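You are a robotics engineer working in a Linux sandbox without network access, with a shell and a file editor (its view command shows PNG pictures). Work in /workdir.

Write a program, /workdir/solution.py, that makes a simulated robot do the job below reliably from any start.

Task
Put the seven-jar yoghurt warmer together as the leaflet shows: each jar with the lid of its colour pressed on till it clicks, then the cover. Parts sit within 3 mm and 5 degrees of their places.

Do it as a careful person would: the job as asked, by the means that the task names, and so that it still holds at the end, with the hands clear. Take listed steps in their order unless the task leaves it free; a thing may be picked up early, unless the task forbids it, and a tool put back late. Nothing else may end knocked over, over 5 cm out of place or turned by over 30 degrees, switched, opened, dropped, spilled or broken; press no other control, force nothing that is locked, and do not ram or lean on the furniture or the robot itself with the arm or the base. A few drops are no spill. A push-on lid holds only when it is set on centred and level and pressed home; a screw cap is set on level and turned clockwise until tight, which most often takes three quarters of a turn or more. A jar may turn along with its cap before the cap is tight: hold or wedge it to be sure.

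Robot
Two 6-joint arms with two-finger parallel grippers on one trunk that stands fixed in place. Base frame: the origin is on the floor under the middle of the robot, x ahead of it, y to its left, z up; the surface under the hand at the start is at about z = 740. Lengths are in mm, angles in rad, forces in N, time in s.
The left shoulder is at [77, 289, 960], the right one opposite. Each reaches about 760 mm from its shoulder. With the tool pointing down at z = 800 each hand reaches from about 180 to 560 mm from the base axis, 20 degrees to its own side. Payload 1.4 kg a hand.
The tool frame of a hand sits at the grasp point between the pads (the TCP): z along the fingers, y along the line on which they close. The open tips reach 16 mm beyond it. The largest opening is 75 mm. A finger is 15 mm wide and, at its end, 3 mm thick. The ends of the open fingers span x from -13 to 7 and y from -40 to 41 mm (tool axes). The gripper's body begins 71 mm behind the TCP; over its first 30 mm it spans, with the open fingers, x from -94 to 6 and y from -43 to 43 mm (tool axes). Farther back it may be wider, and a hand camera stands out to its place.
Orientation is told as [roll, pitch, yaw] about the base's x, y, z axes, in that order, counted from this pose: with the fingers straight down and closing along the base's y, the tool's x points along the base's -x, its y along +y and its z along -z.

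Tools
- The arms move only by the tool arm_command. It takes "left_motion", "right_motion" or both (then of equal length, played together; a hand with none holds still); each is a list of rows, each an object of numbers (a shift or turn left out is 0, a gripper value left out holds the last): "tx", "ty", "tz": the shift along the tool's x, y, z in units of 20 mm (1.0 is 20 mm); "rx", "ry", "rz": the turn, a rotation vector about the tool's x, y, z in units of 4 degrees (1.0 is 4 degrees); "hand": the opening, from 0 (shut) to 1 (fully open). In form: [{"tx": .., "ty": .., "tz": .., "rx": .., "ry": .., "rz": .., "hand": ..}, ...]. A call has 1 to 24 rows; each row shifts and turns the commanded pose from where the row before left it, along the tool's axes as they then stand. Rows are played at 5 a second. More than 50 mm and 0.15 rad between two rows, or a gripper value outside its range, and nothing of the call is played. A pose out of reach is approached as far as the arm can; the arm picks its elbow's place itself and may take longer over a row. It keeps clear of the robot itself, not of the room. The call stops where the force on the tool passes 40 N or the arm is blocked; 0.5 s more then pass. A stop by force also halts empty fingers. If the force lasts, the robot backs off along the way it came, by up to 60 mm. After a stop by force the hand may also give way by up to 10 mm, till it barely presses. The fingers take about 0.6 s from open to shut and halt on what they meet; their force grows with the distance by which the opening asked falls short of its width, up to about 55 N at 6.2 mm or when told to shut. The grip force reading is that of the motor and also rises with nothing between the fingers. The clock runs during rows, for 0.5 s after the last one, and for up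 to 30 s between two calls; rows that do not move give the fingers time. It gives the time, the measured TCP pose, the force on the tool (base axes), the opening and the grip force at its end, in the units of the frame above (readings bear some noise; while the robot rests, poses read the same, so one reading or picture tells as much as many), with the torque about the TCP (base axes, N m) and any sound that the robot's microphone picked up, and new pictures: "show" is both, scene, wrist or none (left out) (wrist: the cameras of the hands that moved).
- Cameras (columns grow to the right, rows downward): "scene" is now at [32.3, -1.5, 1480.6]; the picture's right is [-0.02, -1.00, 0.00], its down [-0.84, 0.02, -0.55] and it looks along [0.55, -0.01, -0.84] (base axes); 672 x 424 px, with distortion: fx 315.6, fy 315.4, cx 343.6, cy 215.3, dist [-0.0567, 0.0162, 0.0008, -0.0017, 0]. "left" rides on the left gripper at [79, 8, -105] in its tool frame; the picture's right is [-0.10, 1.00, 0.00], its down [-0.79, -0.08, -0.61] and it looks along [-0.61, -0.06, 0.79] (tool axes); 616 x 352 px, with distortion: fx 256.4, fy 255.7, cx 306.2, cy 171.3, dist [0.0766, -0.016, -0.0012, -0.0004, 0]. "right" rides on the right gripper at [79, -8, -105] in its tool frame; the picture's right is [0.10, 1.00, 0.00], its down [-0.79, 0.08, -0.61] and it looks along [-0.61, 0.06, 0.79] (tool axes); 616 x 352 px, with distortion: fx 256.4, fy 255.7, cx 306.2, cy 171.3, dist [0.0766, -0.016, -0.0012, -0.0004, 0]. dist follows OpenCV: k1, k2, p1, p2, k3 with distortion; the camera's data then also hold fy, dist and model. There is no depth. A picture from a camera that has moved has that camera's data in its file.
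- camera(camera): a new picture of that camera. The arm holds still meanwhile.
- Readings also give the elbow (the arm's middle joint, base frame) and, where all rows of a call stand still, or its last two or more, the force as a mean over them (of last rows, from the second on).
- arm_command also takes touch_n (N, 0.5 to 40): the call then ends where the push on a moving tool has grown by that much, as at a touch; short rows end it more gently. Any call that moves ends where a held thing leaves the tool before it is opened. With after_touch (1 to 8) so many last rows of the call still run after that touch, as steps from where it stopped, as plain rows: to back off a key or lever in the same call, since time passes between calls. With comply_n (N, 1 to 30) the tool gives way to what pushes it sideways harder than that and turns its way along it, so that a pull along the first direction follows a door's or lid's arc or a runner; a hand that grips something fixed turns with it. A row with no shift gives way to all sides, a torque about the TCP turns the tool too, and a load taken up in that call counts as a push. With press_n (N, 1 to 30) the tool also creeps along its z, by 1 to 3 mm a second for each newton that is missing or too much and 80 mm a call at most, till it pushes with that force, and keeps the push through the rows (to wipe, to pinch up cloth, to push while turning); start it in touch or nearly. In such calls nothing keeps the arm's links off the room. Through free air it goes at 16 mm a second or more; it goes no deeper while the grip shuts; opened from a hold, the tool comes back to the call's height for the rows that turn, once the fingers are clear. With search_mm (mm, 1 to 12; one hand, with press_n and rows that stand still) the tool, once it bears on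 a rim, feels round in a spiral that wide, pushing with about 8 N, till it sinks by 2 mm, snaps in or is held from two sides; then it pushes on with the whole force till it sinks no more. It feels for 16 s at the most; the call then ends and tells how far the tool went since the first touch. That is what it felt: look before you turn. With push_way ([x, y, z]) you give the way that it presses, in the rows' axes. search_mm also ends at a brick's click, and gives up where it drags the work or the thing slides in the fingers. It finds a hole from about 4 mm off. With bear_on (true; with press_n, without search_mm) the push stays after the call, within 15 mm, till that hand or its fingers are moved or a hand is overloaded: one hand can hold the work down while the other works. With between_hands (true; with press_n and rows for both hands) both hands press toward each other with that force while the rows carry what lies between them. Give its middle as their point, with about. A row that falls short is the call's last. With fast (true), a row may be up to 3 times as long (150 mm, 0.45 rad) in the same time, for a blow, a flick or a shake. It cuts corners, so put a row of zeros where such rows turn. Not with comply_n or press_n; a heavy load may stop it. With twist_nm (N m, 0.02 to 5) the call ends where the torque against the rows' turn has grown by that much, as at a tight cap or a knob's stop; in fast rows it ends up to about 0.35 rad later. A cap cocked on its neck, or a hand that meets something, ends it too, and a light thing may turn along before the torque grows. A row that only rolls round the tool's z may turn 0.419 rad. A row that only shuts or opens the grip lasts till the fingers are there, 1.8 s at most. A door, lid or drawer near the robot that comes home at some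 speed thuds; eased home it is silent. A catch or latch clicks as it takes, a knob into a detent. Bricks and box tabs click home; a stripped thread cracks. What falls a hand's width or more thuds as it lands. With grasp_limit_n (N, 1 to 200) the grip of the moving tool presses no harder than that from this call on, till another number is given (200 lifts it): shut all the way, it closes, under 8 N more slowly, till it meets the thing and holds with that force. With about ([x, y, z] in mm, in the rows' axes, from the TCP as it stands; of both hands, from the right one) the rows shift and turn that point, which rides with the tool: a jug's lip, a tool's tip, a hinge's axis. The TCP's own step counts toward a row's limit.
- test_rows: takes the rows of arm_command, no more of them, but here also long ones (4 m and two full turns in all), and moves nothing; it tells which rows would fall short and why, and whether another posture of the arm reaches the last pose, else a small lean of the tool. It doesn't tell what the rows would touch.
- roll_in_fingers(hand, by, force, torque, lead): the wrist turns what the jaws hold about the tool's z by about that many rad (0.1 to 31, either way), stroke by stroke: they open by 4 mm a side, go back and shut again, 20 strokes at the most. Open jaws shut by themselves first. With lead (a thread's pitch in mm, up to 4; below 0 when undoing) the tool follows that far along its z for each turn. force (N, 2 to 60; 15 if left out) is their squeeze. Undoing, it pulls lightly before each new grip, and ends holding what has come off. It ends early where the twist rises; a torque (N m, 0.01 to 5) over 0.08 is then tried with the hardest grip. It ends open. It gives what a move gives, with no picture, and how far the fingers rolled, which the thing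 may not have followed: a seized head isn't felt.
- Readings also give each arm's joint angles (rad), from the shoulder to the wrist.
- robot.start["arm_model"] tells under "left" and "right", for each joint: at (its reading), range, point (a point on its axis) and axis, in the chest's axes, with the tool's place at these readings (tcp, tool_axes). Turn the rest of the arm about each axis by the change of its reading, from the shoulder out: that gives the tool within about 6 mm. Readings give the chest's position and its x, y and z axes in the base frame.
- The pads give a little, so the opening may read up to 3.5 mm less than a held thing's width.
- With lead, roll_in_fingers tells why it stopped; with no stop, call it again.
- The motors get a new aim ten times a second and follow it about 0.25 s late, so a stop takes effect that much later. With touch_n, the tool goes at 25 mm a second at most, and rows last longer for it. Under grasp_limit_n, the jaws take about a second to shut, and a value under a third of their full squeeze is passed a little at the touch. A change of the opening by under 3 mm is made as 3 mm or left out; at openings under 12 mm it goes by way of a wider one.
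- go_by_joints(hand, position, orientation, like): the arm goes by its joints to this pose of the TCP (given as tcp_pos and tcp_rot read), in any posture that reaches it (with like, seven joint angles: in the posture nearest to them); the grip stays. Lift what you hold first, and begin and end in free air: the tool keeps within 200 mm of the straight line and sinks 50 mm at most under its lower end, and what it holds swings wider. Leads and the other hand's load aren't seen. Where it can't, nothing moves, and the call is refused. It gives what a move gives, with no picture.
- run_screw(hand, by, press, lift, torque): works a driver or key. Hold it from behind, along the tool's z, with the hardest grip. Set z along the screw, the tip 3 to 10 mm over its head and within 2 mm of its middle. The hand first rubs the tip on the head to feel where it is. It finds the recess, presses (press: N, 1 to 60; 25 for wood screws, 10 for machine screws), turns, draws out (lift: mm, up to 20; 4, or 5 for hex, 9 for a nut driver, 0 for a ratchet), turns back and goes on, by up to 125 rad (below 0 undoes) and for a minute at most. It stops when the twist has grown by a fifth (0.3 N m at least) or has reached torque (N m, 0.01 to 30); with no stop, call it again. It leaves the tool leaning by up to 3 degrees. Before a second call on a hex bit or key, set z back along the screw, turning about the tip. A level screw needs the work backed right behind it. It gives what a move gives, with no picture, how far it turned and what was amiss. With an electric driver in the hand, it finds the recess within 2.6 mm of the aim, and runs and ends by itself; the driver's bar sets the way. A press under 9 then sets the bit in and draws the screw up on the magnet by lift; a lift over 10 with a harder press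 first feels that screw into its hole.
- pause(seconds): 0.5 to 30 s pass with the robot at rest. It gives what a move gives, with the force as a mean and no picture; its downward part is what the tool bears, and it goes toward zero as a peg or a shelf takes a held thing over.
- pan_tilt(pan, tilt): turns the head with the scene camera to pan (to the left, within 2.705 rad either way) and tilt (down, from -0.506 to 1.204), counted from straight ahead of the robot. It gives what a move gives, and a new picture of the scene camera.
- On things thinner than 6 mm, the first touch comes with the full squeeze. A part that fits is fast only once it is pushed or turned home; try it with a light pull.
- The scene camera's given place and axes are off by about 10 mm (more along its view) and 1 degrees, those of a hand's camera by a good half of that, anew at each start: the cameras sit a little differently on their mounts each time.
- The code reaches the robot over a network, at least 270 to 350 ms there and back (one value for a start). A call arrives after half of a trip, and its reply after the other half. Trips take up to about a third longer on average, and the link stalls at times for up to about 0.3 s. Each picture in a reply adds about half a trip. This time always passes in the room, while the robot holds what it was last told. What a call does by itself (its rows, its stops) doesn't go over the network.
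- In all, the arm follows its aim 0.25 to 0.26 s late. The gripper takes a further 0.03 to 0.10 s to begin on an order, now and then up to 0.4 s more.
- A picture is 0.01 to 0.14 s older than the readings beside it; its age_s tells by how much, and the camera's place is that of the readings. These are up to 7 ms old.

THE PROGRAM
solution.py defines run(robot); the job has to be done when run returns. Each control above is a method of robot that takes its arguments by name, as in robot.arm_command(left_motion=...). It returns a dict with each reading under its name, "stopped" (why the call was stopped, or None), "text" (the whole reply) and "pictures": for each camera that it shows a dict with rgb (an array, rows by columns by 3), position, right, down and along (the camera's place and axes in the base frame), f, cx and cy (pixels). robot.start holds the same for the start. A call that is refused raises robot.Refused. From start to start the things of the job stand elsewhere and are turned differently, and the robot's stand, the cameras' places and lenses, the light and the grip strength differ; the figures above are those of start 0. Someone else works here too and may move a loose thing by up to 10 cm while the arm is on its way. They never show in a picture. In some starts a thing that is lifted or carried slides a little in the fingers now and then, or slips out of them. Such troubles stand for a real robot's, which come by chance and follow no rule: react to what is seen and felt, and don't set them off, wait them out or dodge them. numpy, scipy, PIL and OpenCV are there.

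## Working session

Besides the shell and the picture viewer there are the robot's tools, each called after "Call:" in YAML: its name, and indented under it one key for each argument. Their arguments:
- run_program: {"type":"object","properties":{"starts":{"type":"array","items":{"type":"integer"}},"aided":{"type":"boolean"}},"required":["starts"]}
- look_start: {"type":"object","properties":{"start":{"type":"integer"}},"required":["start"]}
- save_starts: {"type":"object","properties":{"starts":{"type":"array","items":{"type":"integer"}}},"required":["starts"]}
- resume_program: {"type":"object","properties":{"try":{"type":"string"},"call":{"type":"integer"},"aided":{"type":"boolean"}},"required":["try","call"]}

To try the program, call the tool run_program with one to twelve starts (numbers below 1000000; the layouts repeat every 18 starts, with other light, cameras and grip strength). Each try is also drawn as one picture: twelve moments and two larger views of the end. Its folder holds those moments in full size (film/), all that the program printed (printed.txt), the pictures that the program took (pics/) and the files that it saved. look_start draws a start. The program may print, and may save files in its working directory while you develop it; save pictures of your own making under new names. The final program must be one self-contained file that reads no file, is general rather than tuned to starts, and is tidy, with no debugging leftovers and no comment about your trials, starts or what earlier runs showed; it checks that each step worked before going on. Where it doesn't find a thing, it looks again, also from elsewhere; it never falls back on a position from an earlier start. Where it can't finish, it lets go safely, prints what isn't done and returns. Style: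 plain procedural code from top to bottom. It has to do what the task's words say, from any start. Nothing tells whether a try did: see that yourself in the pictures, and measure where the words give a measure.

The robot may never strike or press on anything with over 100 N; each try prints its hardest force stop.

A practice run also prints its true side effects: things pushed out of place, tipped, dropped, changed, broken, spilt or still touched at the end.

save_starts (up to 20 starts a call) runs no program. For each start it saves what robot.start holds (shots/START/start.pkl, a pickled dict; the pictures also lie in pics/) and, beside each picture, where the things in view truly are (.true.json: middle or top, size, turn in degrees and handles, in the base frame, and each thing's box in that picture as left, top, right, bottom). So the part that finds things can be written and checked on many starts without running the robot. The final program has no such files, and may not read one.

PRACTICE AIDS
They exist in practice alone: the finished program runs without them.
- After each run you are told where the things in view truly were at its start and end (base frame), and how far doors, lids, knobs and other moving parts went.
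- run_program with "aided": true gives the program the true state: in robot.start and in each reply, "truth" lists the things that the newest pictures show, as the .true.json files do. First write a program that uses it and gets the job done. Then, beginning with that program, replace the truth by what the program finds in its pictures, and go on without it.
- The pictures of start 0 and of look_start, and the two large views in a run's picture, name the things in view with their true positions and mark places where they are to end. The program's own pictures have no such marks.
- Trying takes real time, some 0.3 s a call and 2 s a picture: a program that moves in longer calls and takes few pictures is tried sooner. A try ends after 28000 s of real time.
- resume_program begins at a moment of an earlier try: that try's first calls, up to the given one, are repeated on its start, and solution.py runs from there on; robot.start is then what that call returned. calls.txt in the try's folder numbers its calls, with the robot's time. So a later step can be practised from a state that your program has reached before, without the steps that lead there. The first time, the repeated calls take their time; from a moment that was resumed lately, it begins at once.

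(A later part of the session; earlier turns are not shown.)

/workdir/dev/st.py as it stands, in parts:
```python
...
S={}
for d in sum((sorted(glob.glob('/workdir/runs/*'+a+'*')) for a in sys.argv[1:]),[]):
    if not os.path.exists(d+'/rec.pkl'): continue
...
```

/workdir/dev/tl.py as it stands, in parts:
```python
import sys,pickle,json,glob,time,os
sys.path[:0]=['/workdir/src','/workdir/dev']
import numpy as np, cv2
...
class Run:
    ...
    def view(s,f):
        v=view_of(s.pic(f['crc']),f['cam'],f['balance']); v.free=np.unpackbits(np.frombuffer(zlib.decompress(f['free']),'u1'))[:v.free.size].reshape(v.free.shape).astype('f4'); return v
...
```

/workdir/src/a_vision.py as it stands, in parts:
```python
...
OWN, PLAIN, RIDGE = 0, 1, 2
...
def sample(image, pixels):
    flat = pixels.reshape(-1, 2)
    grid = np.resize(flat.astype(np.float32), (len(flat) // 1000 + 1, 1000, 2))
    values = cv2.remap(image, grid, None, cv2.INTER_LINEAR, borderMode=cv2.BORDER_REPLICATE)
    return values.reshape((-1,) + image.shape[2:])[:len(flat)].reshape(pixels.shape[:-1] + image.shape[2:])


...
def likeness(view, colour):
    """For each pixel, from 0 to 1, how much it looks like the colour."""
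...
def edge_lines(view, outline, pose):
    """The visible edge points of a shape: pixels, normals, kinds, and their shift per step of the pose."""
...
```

View /workdir/tmp/a.png

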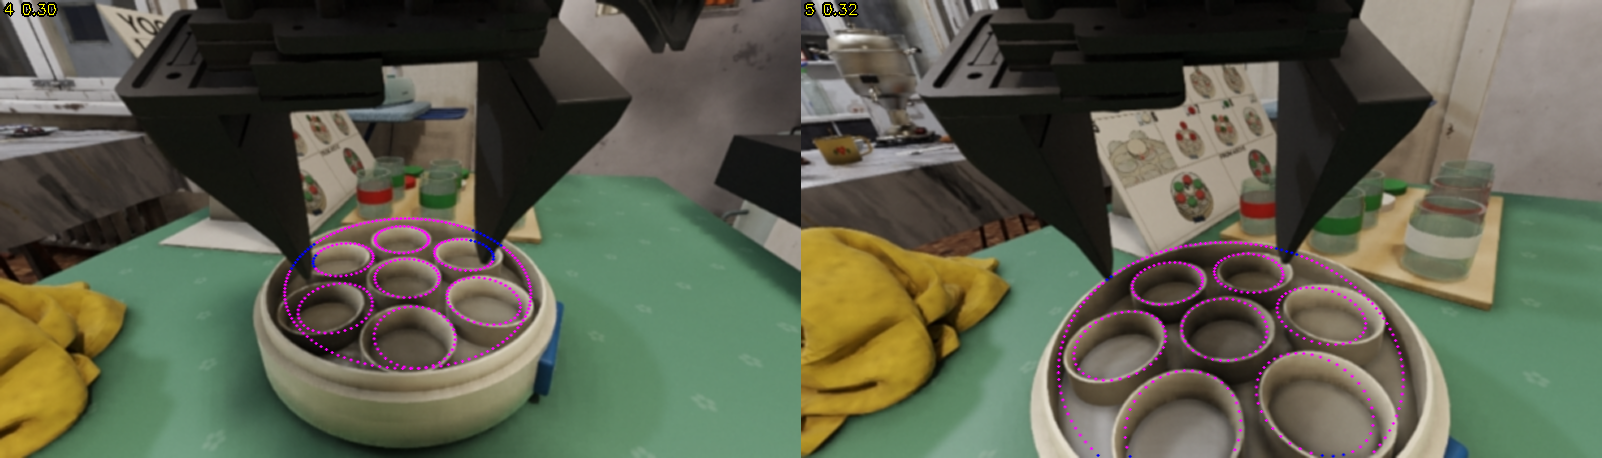

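```bash
cd /workdir && cat > dev/cc.py <<'E'
import sys; sys.path.insert(0,'/workdir/dev')
from tl import *
S={}
for d in sum((sorted(glob.glob('/workdir/runs/*'+a+'*')) for a in sys.argv[1:]),[]):
    R=Run(d)
    for f in R.fits:
        if 'locate' not in f['by']: continue
        v=R.view(f); px,n,k,_=edge_lines(v,lambda e:f['points'],f['pose']); ins=(px-3*n)[k==OWN]
        if len(ins)<5: continue
        by=[b for b in f['by'] if b!='locate']; S.setdefault((by[-1],f['shape'][:4],f['colour']),[]).append((sample(likeness(v,f['colour']),ins).mean(),*np.median(sample(v.rgb,ins),0)))
for k,v in sorted(S.items(),key=str): v=np.array(sorted(v)); print(*k,len(v),v[:4,0],'rgb of worst',v[0,1:].round(),'med',np.median(v,0))
E
python3 dev/cc.py 014_
```

```text
pick JAR green 24 [0.43 0.45 0.49 0.49] rgb of worst [ 94. 126.  60.] med [ 0.56 49.41 87.95 37.71]
pick JAR red 24 [0.69 0.69 0.71 0.71] rgb of worst [143.  55.  35.] med [  0.74 116.84  37.71  23.88]
pick JAR white 12 [0.55 0.55 0.55 0.56] rgb of worst [122. 117.  90.] med [  0.71 133.05 127.7  100.56]
pick LID red 8 [0.93 1.   1.   1.  ] rgb of worst [92. 30. 20.] med [  1.   143.38  34.45  25.7 ]
pick LID white 8 [0.5  0.61 0.69 0.69] rgb of worst [134. 117.  88.] med [  0.73 187.91 179.08 162.78]
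see_held JAR green 18 [0.77 0.78 0.78 0.79] rgb of worst [ 53. 113.  47.] med [ 0.84 43.59 96.94 42.02]
see_held JAR red 20 [0.83 0.85 0.85 0.91] rgb of worst [94. 38. 30.] med [  0.95 102.78  29.3   21.61]
see_held JAR white 4 [0.65 0.75 0.83 0.9 ] rgb of worst [130. 123.  98.] med [  0.79 138.84 134.95 115.05]
see_held LID red 5 [0.91 0.92 0.92 0.94] rgb of worst [92. 30. 25.] med [  0.92 104.54  35.05  28.9 ]
see_held LID white 7 [0.61 0.72 0.83 0.83] rgb of worst [123. 111.  88.] med [  0.83 138.22 130.89 113.21]
see_seated ? green 6 [0.3  0.32 0.45 0.48] rgb of worst [67. 87. 60.] med [ 0.47 45.85 71.46 36.17]
see_seated ? red 10 [0.32 0.64 0.65 0.69] rgb of worst [101.  68.  56.] med [ 0.7  98.44 36.75 27.92]
see_seated ? white 8 [0.5  0.64 0.71 0.73] rgb of worst [80. 73. 58.] med [  0.74 103.9   97.58  81.99]
```

```bash
cd /workdir && cat src/a_vision.py
```

```text
"""Puts the seven-jar yoghurt warmer together: jars, lids, cover. Lengths are in mm."""
from types import SimpleNamespace

import cv2
import numpy as np
from scipy.ndimage import distance_transform_edt, gaussian_filter1d, maximum_filter, median_filter
from scipy.optimize import least_squares
from scipy.spatial.transform import Rotation

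UP = np.array([0.0, 0.0, 1.0])
TABLE_Z, BOARD_Z = 740.0, 750.0
WELL_SPACING, WELL_RADIUS, WELL_RIM, WELL_FLOOR = 72.0, 30.3, 50.6, 32.0
FINGER = np.array([[4.2, 59.9, -61], [4.2, 45.7, -27.2], [4.2, 40.85, 0], [4.2, 38.1, 0],
                   [-8.65, 38.1, 0], [-39, 39.3, -35]])
OWN, PLAIN, RIDGE = 0, 1, 2


# ---------------------------------------------------------------- geometry

def frame(at=(0, 0, 0), turn=(0, 0, 0)):
    pose = np.eye(4)
    pose[:3, :3] = Rotation.from_rotvec(turn).as_matrix()
    pose[:3, 3] = at
    return pose


def place(pose, points):
    return np.asarray(points, float) @ pose[:3, :3].T + pose[:3, 3]


def turn_of(matrix):
    return Rotation.from_matrix(matrix[:3, :3]).as_rotvec()


def nudged(pose, step):
    """The pose shifted by step[:3] and turned about its own origin by step[3:], in base axes."""
    new = frame(pose[:3, 3] + step[:3], step[3:])
    new[:3, :3] = new[:3, :3] @ pose[:3, :3]
    return new


def shifted(pose, shift):
    return frame(shift) @ pose


def heading(angle):
    return np.stack([np.cos(angle), np.sin(angle), 0 * angle], -1)


def bearing(vector):
    return np.arctan2(vector[..., 1], vector[..., 0])


def apart(first, second):
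    """Level distance."""
    return np.linalg.norm(np.subtract(first, second)[..., :2], axis=-1)


def lean(pose, upright=np.eye(4)):
    """Degrees between the z axes of two poses."""
    return np.degrees(np.arccos(min(pose[:3, 2] @ upright[:3, 2], 1)))


def ramp(value, low, high):
    return np.clip((value - low) / (high - low), 0, 1)


# ---------------------------------------------------------------- shapes

def round_shape(edges, slope=0.0, spacing=3.0):
    """Outline of a turned body as a function of the eye's place; the body lies left of each edge."""
    ends = {'near': (-1, 0, 1, 0), 'brim': (1, 0, -1, 0), 'far': (1, 0, -1, 2), 'ring': (0, 0, 0, 2),
            'right': (1, 0, 1, 0), 'left': (-1, 0, -1, 0)}
    rows, kinds = [], []
    for part, kind, *size in edges:
        first, last = np.r_[ends[part][:2], size[:2]], np.r_[ends[part][2:], size[-2:]]
        length = abs(last[3] - first[3]) or np.pi * first[2] * (2 if part == 'ring' else 1)
        count = max(2, round(length / spacing / (1 if first[3] == last[3] else 0.5)))
        along = (np.arange(count) + 0.5)[:, None, None] / count + np.array([[0], [0.01]])
        rows.append(first + along * (last - first))
        kinds += [kind] * count
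    side, half_turns, radius, height = np.vstack(rows).T

    def outline(eye):
        eye = eye[..., None, None, :]
        tangent = (radius + slope * (eye[..., 2] - height)) / np.hypot(eye[..., 0], eye[..., 1])
        angle = bearing(eye) + side * np.arccos(np.clip(tangent, -1, 1)) + half_turns * np.pi
        points = heading(angle) * radius[..., None] + height[..., None] * UP
        return points[..., 0, :, :], points[..., 1, :, :], np.array(kinds)
    return outline


def well_centres():
    return np.vstack([[0, 0, 0], WELL_SPACING * heading(np.arange(6) * np.pi / 3)])


WELL = round_shape([('ring', RIDGE, WELL_RADIUS, WELL_RIM)], spacing=5)
LIP = round_shape([('ring', RIDGE, 108.4, 58.0)], spacing=5)
JAR = round_shape([('near', OWN, 27.25, 27.5), ('brim', OWN, 27.25, 47.7),
                   ('right', OWN, 27.25, 27.5, 27.25, 47.7), ('left', OWN, 27.25, 47.7, 27.25, 27.5),
                   ('ring', PLAIN, 25.6, 68.0), ('ring', PLAIN, 22.15, 68.0), ('far', PLAIN, 27.25, 47.7),
                   ('right', PLAIN, 25.5, 60.0, 25.5, 67.0), ('left', PLAIN, 25.5, 67.0, 25.5, 60.0)])
GLASS = round_shape([('near', OWN, 27.0, 0.0), ('far', OWN, 25.6, 68.0),
                     ('right', OWN, 27.0, 0.0, 27.0, 60.0), ('left', OWN, 27.0, 60.0, 27.0, 0.0)])
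LID = round_shape([('near', OWN, 29.0, 0.0), ('far', OWN, 27.65, 13.15), ('brim', PLAIN, 27.65, 13.15),
                   ('right', OWN, 29.0, 0.0, 29.0, 11.5), ('left', OWN, 29.0, 11.5, 29.0, 0.0)])
KNOB = round_shape([('near', OWN, 10.3, 68.0), ('far', OWN, 14.2, 94.0), ('brim', PLAIN, 14.2, 94.0),
                    ('right', OWN, 10.3, 68.0, 16.1, 90.0), ('left', OWN, 16.1, 90.0, 10.3, 68.0)], 0.27, 2.0)


# opaque: radius, foot and top of the part that blocks the view; grip, width: where the finger ends hold it
JARS = SimpleNamespace(name='jar', outline=JAR, radius=27.3, height=68.0, shoulder=68.0, opaque=(27.25, 27.5, 47.7), grip=42.0, width=53.0)
LIDS = SimpleNamespace(name='lid', outline=LID, radius=29.0, height=13.2, shoulder=13.2, opaque=(29.0, 0.0, 12.5), grip=4.3, width=57.0)
COVER = SimpleNamespace(name='cover', outline=KNOB, radius=117.0, height=94.0, shoulder=66.0, opaque=(14.0, 68.0, 94.0), grip=77.0, width=31.0)


def warmer_outline(eye):
    parts = [LIP(eye)]
    points, ahead, kinds = WELL(eye)
    parts += [(points + centre, ahead + centre, kinds) for centre in well_centres()]
    return [np.concatenate(part) for part in zip(*parts)]


def in_sight(outline, at, things):
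    """The outline standing at a place among things, without the edges that they hide."""
    def visible(eye):
        points, ahead, kinds = outline(eye - at)
        points, ahead, seen = points + at, ahead + at, np.ones(len(kinds), bool)
        for thing in things:
            radius, foot, top = thing.kind.opaque
            start, way = points - thing.at, eye - points
            enter, leave = (np.clip((z - start[:, 2]) / way[:, 2], 0, 1) for z in (foot, top - 0.3))
            nearest = np.clip(-(start * way)[:, :2].sum(1) / (way[:, :2] ** 2).sum(1), enter, leave)
            seen &= (leave <= enter) | (apart(start + nearest[:, None] * way, 0) > radius - 0.7)
        return points[seen], ahead[seen], kinds[seen]
    return visible


def filled_warmer(things):
    parts = [in_sight(warmer_outline, 0, things)] + [in_sight(thing.kind.outline, thing.at, things) for thing in things]
    return lambda eye: [np.concatenate(column) for column in zip(*(part(eye) for part in parts))]


def finger_outline(eye):
    """Silhouette of the fully open fingers, in the tip's axes."""
    along = np.concatenate([k + (np.arange(n) + 0.5) / n for k, n in enumerate([24, 16, 2, 4, 22])])
    here, after, before = (np.stack([np.interp(along + d, range(len(FINGER)), column) for column in FINGER.T], -1)
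                           for d in (0, 0.002, -0.002))
    return np.vstack([here, here * [1, -1, 1]]), np.vstack([after, before * [1, -1, 1]]), np.full(2 * len(here), OWN)


# ---------------------------------------------------------------- pictures

def given_pose(picture):
    pose = frame(picture['position'])
    pose[:3, :3] = Rotation.from_matrix(np.transpose([picture[k] for k in ('right', 'down', 'along')])).as_matrix()
    return pose


def view_of(picture, pose, balance=1.0):
    rgb = cv2.GaussianBlur((picture['rgb'] * balance).astype(np.float32), (0, 0), 0.6)
    free = np.zeros(rgb.shape[:2], np.float32)
    free[3:-3, 3:-3] = 1
    lens = np.array([[picture['f'], 0, picture['cx']], [0, picture.get('fy', picture['f']), picture['cy']], [0, 0, 1]])
    return SimpleNamespace(pose=pose, rgb=rgb, free=free, lens=lens, dist=picture.get('dist', np.zeros(5)))


def hide(view, points, margin=1):
    """Marks what lies behind the convex body spanned by the points as not seen."""
    hull = cv2.convexHull(np.rint(np.clip(project(view, points), -2000, 2000)).astype(np.int32))
    cv2.fillConvexPoly(view.free, hull, 0)
    cv2.polylines(view.free, [hull], True, 0, 2 * margin + 1)


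def project(view, points):
    local = (points - view.pose[:3, 3]) @ view.pose[:3, :3]
    depth = np.maximum(local[..., 2], 1)
    x, y = local[..., 0] / depth, local[..., 1] / depth
    k1, k2, p1, p2, k3 = view.dist
    r2 = np.minimum(x * x + y * y, 3)
    gain = 1 + r2 * (k1 + r2 * (k2 + r2 * k3))
    bent = np.stack([x * gain + 2 * p1 * x * y + p2 * (r2 + 2 * x * x),
                     y * gain + 2 * p2 * x * y + p1 * (r2 + 2 * y * y)], -1)
    return bent * np.diag(view.lens)[:2] + view.lens[:2, 2]


def sample(image, pixels):
    flat = pixels.reshape(-1, 2)
    grid = np.resize(flat.astype(np.float32), (len(flat) // 1000 + 1, 1000, 2))
    values = cv2.remap(image, grid, None, cv2.INTER_LINEAR, borderMode=cv2.BORDER_REPLICATE)
    return values.reshape((-1,) + image.shape[2:])[:len(flat)].reshape(pixels.shape[:-1] + image.shape[2:])


def edge_pixels(view, points, ahead):
    """Where edge points fall in the picture, and the outward normals there."""
    pixels = project(view, points)
    normals = (project(view, ahead) - pixels)[..., ::-1] * [-1, 1]
    return pixels, normals / (np.linalg.norm(normals, axis=-1, keepdims=True) + 1e-9)


def likeness(view, colour):
    """For each pixel, from 0 to 1, how much it looks like the colour."""
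    red, green, blue = np.moveaxis(view.rgb, -1, 0)
    total = red + green + blue + 20
    if colour == 'red':
        return ramp((red - np.maximum(green, blue)) / total, 0.12, 0.3)
    if colour == 'green':
        return ramp((green - np.maximum(red, blue)) / total, 0.06, 0.2)
    if colour == 'blue':
        return ramp(np.minimum(blue - red, 3 * (blue - green)) / total, 0.01, 0.12)
    if colour == 'dark':
        return ramp(view.rgb.max(-1), 110, 50)
    if colour == 'bright':
        return ramp(view.rgb.min(-1) / cv2.GaussianBlur(view.rgb.max(-1) + 5, (0, 0), 12), 0.5, 1.1)
    return ramp(np.ptp(view.rgb, axis=-1) / total, 0.15, 0.06) * ramp(total, 150, 250)


def evidence(view, colour, pixels, normals, kinds, reach=1.0):
    """How strongly the picture shows an edge of the given kind at each pixel; kinds runs along axis 0."""
    strength = np.zeros(pixels.shape[:-1], np.float32)
    for kind in set(kinds):
        at, out = pixels[kinds == kind], normals[kinds == kind]
        if kind == RIDGE:
            shade = np.sqrt(view.rgb.mean(-1) + 4)
            before, after = (sample(shade, at + sign * (reach + 1) * out) for sign in (-1, 1))
            value = np.maximum(sample(shade, at) - 0.75 * np.maximum(before, after) - 0.25 * np.minimum(before, after), 0)
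            value = value / (value + 0.8)
        else:
            value = np.linalg.norm(sample(view.rgb, at + reach * out) - sample(view.rgb, at - reach * out), axis=-1)
            value = value / (value + 25)
            if kind == OWN and colour:
                like = likeness(view, colour)
                value *= 0.6 + 0.6 * (sample(like, at - (reach + 1.5) * out) - sample(like, at + (reach + 1.5) * out))
            else:
                value *= 0.6
        strength[kinds == kind] = value
    return strength


def edge_lines(view, outline, pose):
    """The visible edge points of a shape: pixels, normals, kinds, and their shift per step of the pose."""
    points, ahead, kinds = outline(place(np.linalg.inv(pose), view.pose[:3, 3]))
    pixels, normals = edge_pixels(view, place(pose, points), place(pose, ahead))
    steps = np.diag([0.1] * 3 + [0.001] * 3)
    slopes = np.stack([((project(view, place(nudged(pose, step), points)) - pixels) * normals).sum(-1) / step.max()
                       for step in steps], -1)
    seen = sample(view.free, pixels) > 0.5
    return pixels[seen], normals[seen], kinds[seen], slopes[seen]


def edge_profiles(view, colour, pixels, normals, kinds, width):
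    offsets = np.arange(-width, width + 0.1, 0.5)
    lines = pixels[:, None] + offsets[:, None] * normals[:, None]
    along = normals[:, None, ::-1] * [-1, 1]
    across = np.broadcast_to(normals[:, None], lines.shape)
    profiles = sum(evidence(view, colour, lines + k * along, across, kinds) for k in (-1, 0, 1)) / 3
    return offsets, profiles * sample(view.free, lines)


def fit(view, outline, colour, guess, spread):
    """Lays a shape's outline onto the picture's edges.

    spread is how far the guess may be off (x, y, z in mm, then three turns in degrees).
    Returns the pose and the share of the visible outline that lies on edges.
    """
    spread = np.r_[spread[:3], np.radians(spread[3:])] + 1e-6
    random = np.random.default_rng(0)
    step, scatter = np.zeros(6), spread.copy()
    for _ in range(3):
        pixels, normals, kinds, slopes = edge_lines(view, outline, nudged(guess, step))
        if len(pixels) < 12:
            return guess, 0.0
        unsure = np.sqrt(np.mean(slopes ** 2 @ scatter ** 2))
        offsets, profiles = edge_profiles(view, colour, pixels, normals, kinds, np.ceil(min(3 * unsure, 40)) + 3)
        centre, shape = np.zeros(6), np.diag(scatter ** 2)
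        for _ in range(6):
            trials = random.multivariate_normal(centre, 1.5 * shape, 1500, method='cholesky')
            shifts = trials @ slopes.T
            blur = max(0.25 * shifts.std(0).mean(), 0.5)
            soft = gaussian_filter1d(profiles, 2 * blur, axis=1) - gaussian_filter1d(profiles, 8 * blur, axis=1)
            index = np.clip(np.rint(2 * (shifts - offsets[0])).astype(int), 0, len(offsets) - 1)
            score = soft[np.arange(len(pixels)), index].mean(1)
            score -= 0.01 * score.max() * (((trials + step) / spread) ** 2).sum(1)
            best = trials[np.argsort(score)[-40:]]
            centre, shape = best.mean(0), np.cov(best.T) + np.diag((0.01 * spread) ** 2)
        step, scatter = step + centre, scatter * 0.4
    for width in (2.5, 1.5, 1.5):
        pixels, normals, kinds, slopes = edge_lines(view, outline, nudged(guess, step))
        if len(pixels) < 12:
            return guess, 0.0
        offsets, profiles = edge_profiles(view, colour, pixels, normals, kinds, width + 0.5)
        peak = profiles[:, 1:-1].argmax(1) + 1
        before, top, after = (profiles[np.arange(len(peak)), peak + k] for k in (-1, 0, 1))
        miss = offsets[peak] + 0.25 * np.clip((after - before) / np.maximum(2 * top - before - after, 1e-6), -1, 1)
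        weight = top * (top >= np.maximum(before, after)) * (top > 0.1)
        change = np.zeros(6)
        for _ in range(8):
            trust = weight / (0.5 ** 2 + (miss - slopes @ change) ** 2)
            change = np.linalg.solve((slopes.T * trust) @ slopes + np.diag(4 / spread ** 2),
                                     slopes.T @ (trust * miss) - 4 * step / spread ** 2)
        step = step + change
    return nudged(guess, step), float(np.mean(ramp(weight, 0.1, 0.25) * (abs(miss - slopes @ change) < 0.8)))


def scan(view, outline, colour, centre, half, cell):
    """Scores an upright shape at each spot of a level grid. Returns the spots and their scores.

    With a colour the score is that colour's contrast across the outline, without one the strength of its edges.
    """
    xs, ys = (np.arange(-h, h + 0.1, cell) for h in half)
    spots = centre + np.stack(np.meshgrid(xs, ys, [0.0], indexing='ij'), -1)[:, :, 0]
    scores = np.zeros(spots.shape[:2])
    like = likeness(view, colour) if colour else None
    for rows in np.array_split(np.arange(len(xs)), spots.size // 15000 + 1):
        points, ahead, kinds = outline(view.pose[:3, 3] - spots[rows])
        used = np.flatnonzero(kinds == OWN)[::3] if colour else np.arange(len(kinds))
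        pixels, normals = (np.moveaxis(part, 2, 0) for part in
                           edge_pixels(view, *(edge[:, :, used] + spots[rows, :, None] for edge in (points, ahead))))
        free = sample(view.free, pixels)
        if colour:
            aside = normals * 5 * view.lens[0, 0] / np.linalg.norm(spots[rows] - view.pose[:3, 3], axis=-1)[..., None]
            contrast = (sample(like, pixels - aside) - sample(like, pixels + aside)) * free
            scores[rows] = np.sort(contrast, 0)[:len(used) * 3 // 4].mean(0)
        else:
            strength = evidence(view, None, pixels, normals, kinds, 1.3) * free
            scores[rows] = strength.sum(0) / np.maximum(free.sum(0), 0.7 * len(kinds))
    return spots, scores


def find_warmer(view, centre, half):
    """Looks for the pattern of seven wells. Returns its pose (yaw within a sixth of a turn) and support."""
    cell = 2.0
    spots, scores = scan(view, WELL, None, centre, np.add(half, WELL_SPACING), cell)
    near = maximum_filter(scores, 5)
    yaws = np.radians(np.arange(0, 60, 3))
    totals = [sum(np.roll(near, -np.rint(well[:2] / cell).astype(int), (0, 1))
                  for well in place(frame(turn=yaw * UP), well_centres())) for yaw in yaws]
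    k, i, j = np.unravel_index(np.argmax(totals), np.shape(totals))
    pose, _ = fit(view, warmer_outline, None, frame(spots[i, j], yaws[k] * UP), [4, 4, 8, 2.5, 2.5, 2])
    return fit(view, warmer_outline, None, pose, [2, 2, 4, 1.5, 1.5, 1])


def locate(view, thing, guess, spread, outline=None):
    """The pose of a thing that is expected near the guess, or None where the picture does not show it there."""
    outline = outline or thing.kind.outline
    pose, support = fit(view, outline, thing.colour, guess, spread)
    if max(spread[:3]) > 4:
        pose, support = fit(view, outline, thing.colour, pose, np.minimum(spread, 2))
    pixels, normals, kinds, _ = edge_lines(view, outline, pose)
    inside = (pixels - 3 * normals)[kinds == OWN]
    if support < 0.45 or len(pixels) < 30:
        return None
    return pose if len(inside) < 10 or sample(likeness(view, thing.colour), inside).mean() > 0.35 else None


def colour_balance(view, warmer):
    """Gains that make the floors of the empty wells look grey."""
    pixels = project(view, place(warmer, well_centres() + WELL_FLOOR * UP))[:, None] + np.mgrid[-1:2, -1:2].reshape(2, -1).T
    floor = np.median(sample(view.rgb, pixels)[sample(view.free, pixels) > 0.5], axis=0)
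    return floor.mean() / floor


def label_yaw(view, warmer):
    """The direction of the well that is next to the warmer's blue label, or None."""
    yaws = turn_of(warmer)[2] + np.arange(6) * np.pi / 3
    patch = 120 * heading(yaws[:, None, None] + np.linspace(-0.25, 0.25, 9)[:, None]) + np.arange(22, 52, 4)[:, None] * UP
    blue = sample(likeness(view, 'blue'), project(view, warmer[:3, 3] + patch)).mean((1, 2))
    return yaws[blue.argmax()] if blue.max() > 0.04 + 2 * np.sort(blue)[-2] else None
```

```bash
cd /workdir && cat src/b_arm.py
```

```text
# ---------------------------------------------------------------- arms

FULL_OPENING = 75.0
STRETCH_LIMIT = 503.0
CLEAR_Z = 875.0
TOOL_DOWN = np.diag([-1.0, 1.0, -1.0])


class Trouble(Exception):
    """A step did not work."""


def tool_pose(arm):
    pose = frame(arm.reply[arm.name + '_tcp_pos'])
    pose[:3, :3] = Rotation.from_euler('xyz', arm.reply[arm.name + '_tcp_rot']).as_matrix() @ TOOL_DOWN
    return pose


def chain(arm, angles):
    """The tool's pose in the chest's axes at these joint angles."""
    pose = np.eye(4)
    for axis, point, change in zip(arm.model['axis'], arm.model['point'], np.subtract(angles, arm.model['at'])):
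        pose = pose @ frame(point, np.multiply(axis, change)) @ frame(np.negative(point))
    return pose @ frame(arm.model['tcp'], turn_of(np.transpose(arm.model['tool_axes'])))


def tool_to_tip(arm, angles, errors):
    """From the tool as read to the true finger ends; errors are seven joint offsets and a turn of the hand."""
    return np.linalg.inv(chain(arm, angles)) @ chain(arm, np.add(angles, errors[:7])) @ frame((1, 0, 16), errors[7:10])


def take_reply(arm, reply):
    arm.reply = reply
    arm.to_tip = tool_to_tip(arm, reply[arm.name + '_joint angles'], arm.errors)


def tip_pose(arm):
    return tool_pose(arm) @ arm.to_tip


def gap(arm):
    return arm.reply[arm.name + '_finger_gap']


def hand_pose(at, yaw, tilt):
    """The finger ends at a place, closing level, pointing down and by tilt (degrees) toward yaw (rad)."""
    pose = frame(at)
    pose[:3, :3] = Rotation.from_euler('yz', [-np.radians(tilt), yaw]).as_matrix() @ TOOL_DOWN
    return pose


def outward(arm, at):
    return bearing(at - arm.shoulder)


def stretch(arm, goal):
    """How far the wrist would be from the shoulder with the finger ends at the goal."""
    wrist = place(goal @ np.linalg.inv(arm.to_tip), [-44, 0, -240]) - arm.shoulder
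    return np.hypot(np.hypot(wrist[0], wrist[1]) - 20, wrist[2])


def within_reach(arm, goal):
    """The goal, drawn toward the shoulder as far as the arm needs."""
    inward = -3 * heading(outward(arm, goal[:3, 3]))
    for _ in range(100):
        if stretch(arm, goal) < STRETCH_LIMIT:
            break
        goal = shifted(goal, inward)
    return goal


def make_arm(robot, name):
    arm = SimpleNamespace(robot=robot, name=name, model=robot.start['arm_model'][name], errors=np.zeros(10),
                          balance=1.0, held=None)
    take_reply(arm, robot.start)
    base = np.add(robot.start['chest position'], arm.model['point'][0])
    arm.shoulder = np.array([base[0], base[1], robot.start['chest position'][2]])
    arm.eye = np.linalg.inv(tip_pose(arm)) @ given_pose(robot.start['pictures'][name])
    side = np.sign(base[1])
    arm.rest = hand_pose(arm.shoulder + [190, side * 190, 10], side * np.pi / 4, 20)
    return arm


def command(arm, rows, **options):
    """Plays rows, in as many calls as they need; a stop ends them."""
    for first in range(0, len(rows), 24):
        shown = {} if first + 24 >= len(rows) else {'show': 'none'}
        take_reply(arm, arm.robot.arm_command(**{arm.name + '_motion': rows[first:first + 24], **options, **shown}))
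        stop = arm.reply['stopped'] or ('out of reach' in arm.reply['text'] and 'is out of reach')
        if stop:
            return stop
    return None


def rows_to(arm, goals, step):
    """Rows that lead the finger ends from where they are read through the goals, easing in and out."""
    rows, here = [], tool_pose(arm)
    for goal in goals:
        start, end = here, goal @ np.linalg.inv(arm.to_tip)
        way = np.r_[end[:3, 3] - start[:3, 3], turn_of(end @ np.linalg.inv(start))]
        count = int(1.5 * max(np.linalg.norm(way[:3]) / step, np.linalg.norm(way[3:]) / 0.14)) + 1
        for share in np.arange(1, count + 1) / count:
            there = nudged(start, way * share ** 2 * (3 - 2 * share))
            change = np.linalg.inv(here) @ there
            values = np.r_[change[:3, 3] / 20, np.degrees(turn_of(change)) / 4]
            rows.append(dict(zip(('tx', 'ty', 'tz', 'rx', 'ry', 'rz'), values.tolist())))
            here = there
    return rows


def move(arm, *goals, opening=None, step=45, look=False):
    """Moves through free air. With look, returns the hand camera's view from the last goal."""
    rows = rows_to(arm, goals, step) + [{'tx': 0.0} for _ in range(2 if look or not goals else 0)]
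    if opening is not None:
        rows[0]['hand'] = opening / FULL_OPENING
    stop = command(arm, rows, show='wrist' if look else 'none')
    if stop:
        raise Trouble(f'the {arm.name} arm {stop}')
    return hand_view(arm) if look else None


def hand_view(arm):
    """The newest picture of the hand's camera, with the hand itself masked out."""
    tip = tip_pose(arm)
    view = view_of(arm.reply['pictures'][arm.name], tip @ arm.eye, arm.balance)
    base = [[4.2, 61, -66], [4.2, 61, -80], [4.2, 38, -80], [-70, 40, -70]]
    for side in (1, -1):
        finger = np.vstack([FINGER, base]) - [0, (FULL_OPENING - gap(arm)) / 2, 0]
        for part in (finger[1:6], finger[[0, 1, 5, 6, 7, 8, 9]]):
            hide(view, place(tip, part * [1, side, 1]))
    hide(view, place(tip, [[x, y, z] for x in (5, -40) for y in (-45, 45) for z in (-64, -110)]))
    return view


def travel(arm, goal, **options):
    """Rises clear of all that stands on the table, crosses over and comes down onto the goal."""
    height = CLEAR_Z + (arm.held.kind.grip if arm.held else 0)
    above = [within_reach(arm, shifted(pose, UP * (height - pose[2, 3])))
             for pose in (tip_pose(arm), goal) if pose[2, 3] < height - 10]
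    return move(arm, *above, within_reach(arm, goal), **options)


def settle(arm, goal, tolerance):
    """Corrects what the soft joints have left over."""
    for _ in range(4):
        if np.linalg.norm(tip_pose(arm)[:3, 3] - goal[:3, 3]) > tolerance:
            move(arm, goal)


def lower(arm, goal):
    """Comes down gently onto the goal. Returns how far above it the hand is held up."""
    for _ in range(4):
        before = tip_pose(arm)[2, 3]
        stop = command(arm, rows_to(arm, [goal], 6), touch_n=9)
        after = tip_pose(arm)[2, 3]
        if not stop or after < goal[2, 3] + 1.5 or after > before - 1.5:
            break
    return after - goal[2, 3]


def grip(arm, opening):
    command(arm, [{'hand': opening / FULL_OPENING}])


# ---------------------------------------------------------------- calibration

def calibrate_fingers(arm, views):
    """Finds where the camera sits relative to the open fingers."""
    found = []
    for view in views:
        bare = SimpleNamespace(**{**vars(view), 'pose': arm.eye, 'free': np.ones_like(view.free)})
        pose, support = fit(bare, finger_outline, 'dark', np.eye(4), [5, 5, 6, 0.7, 0.7, 0.7])
        if support > 0.7:
            found.append(np.r_[pose[:3, 3], turn_of(pose)])
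    if not found:
        raise Trouble(f'the {arm.name} camera does not show its fingers')
    middle = np.median(found, axis=0)
    arm.eye = np.linalg.inv(frame(middle[:3], middle[3:])) @ arm.eye


def calibrate_arm(arm, warmer):
    """Looks at the empty warmer from several sides and finds how the true hand lies off its readings."""
    centre, sights = warmer[:3, 3], []
    yaw = outward(arm, centre)
    for turn, tilt, back, height in [(0, 22, 110, 180), (-25, 30, 110, 140), (0, 32, 50, 140), (25, 22, 110, 150)]:
        facing = yaw + np.radians(turn)
        goal = hand_pose(centre - back * heading(facing) + height * UP, facing, tilt)
        view = travel(arm, goal, opening=FULL_OPENING, look=True)
        if not sights:
            calibrate_fingers(arm, [view, view_of(arm.robot.start['pictures'][arm.name], arm.eye)])
            view = hand_view(arm)
        pose, support = find_warmer(view, centre, (60, 60))
        if support > 0.5:
            sixths = np.rint(turn_of(warmer @ np.linalg.inv(pose))[2] / (np.pi / 3))
            pose = pose @ frame(turn=sixths * np.pi / 3 * UP)
            sights.append(SimpleNamespace(tool=tool_pose(arm), angles=arm.reply[arm.name + '_joint angles'],
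                                          warmer=np.linalg.inv(tip_pose(arm)) @ pose, gains=colour_balance(view, pose)))
    if len(sights) < 2:
        raise Trouble(f'the {arm.name} camera does not find the warmer')

    def standing(x):
        return nudged(warmer, np.r_[x[10:12], 0, 0, 0, x[12]])

    def misfit(x):
        errors = [np.linalg.inv(standing(x)) @ s.tool @ tool_to_tip(arm, s.angles, x) @ s.warmer for s in sights]
        tcp_error = place(tool_to_tip(arm, sights[0].angles, x), [-1, 0, -16])
        return np.r_[np.ravel([np.r_[e[:3, 3] / [1.5, 1.5, 1], turn_of(e) / 0.007] for e in errors]),
                     x[:7] / 0.05, x[7:10] / 0.01, tcp_error / 4]

    solved = least_squares(misfit, np.zeros(13), loss='soft_l1').x
    arm.errors = solved[:10]
    take_reply(arm, arm.reply)
    arm.balance = np.median([s.gains for s in sights], axis=0)
    return standing(solved)
```

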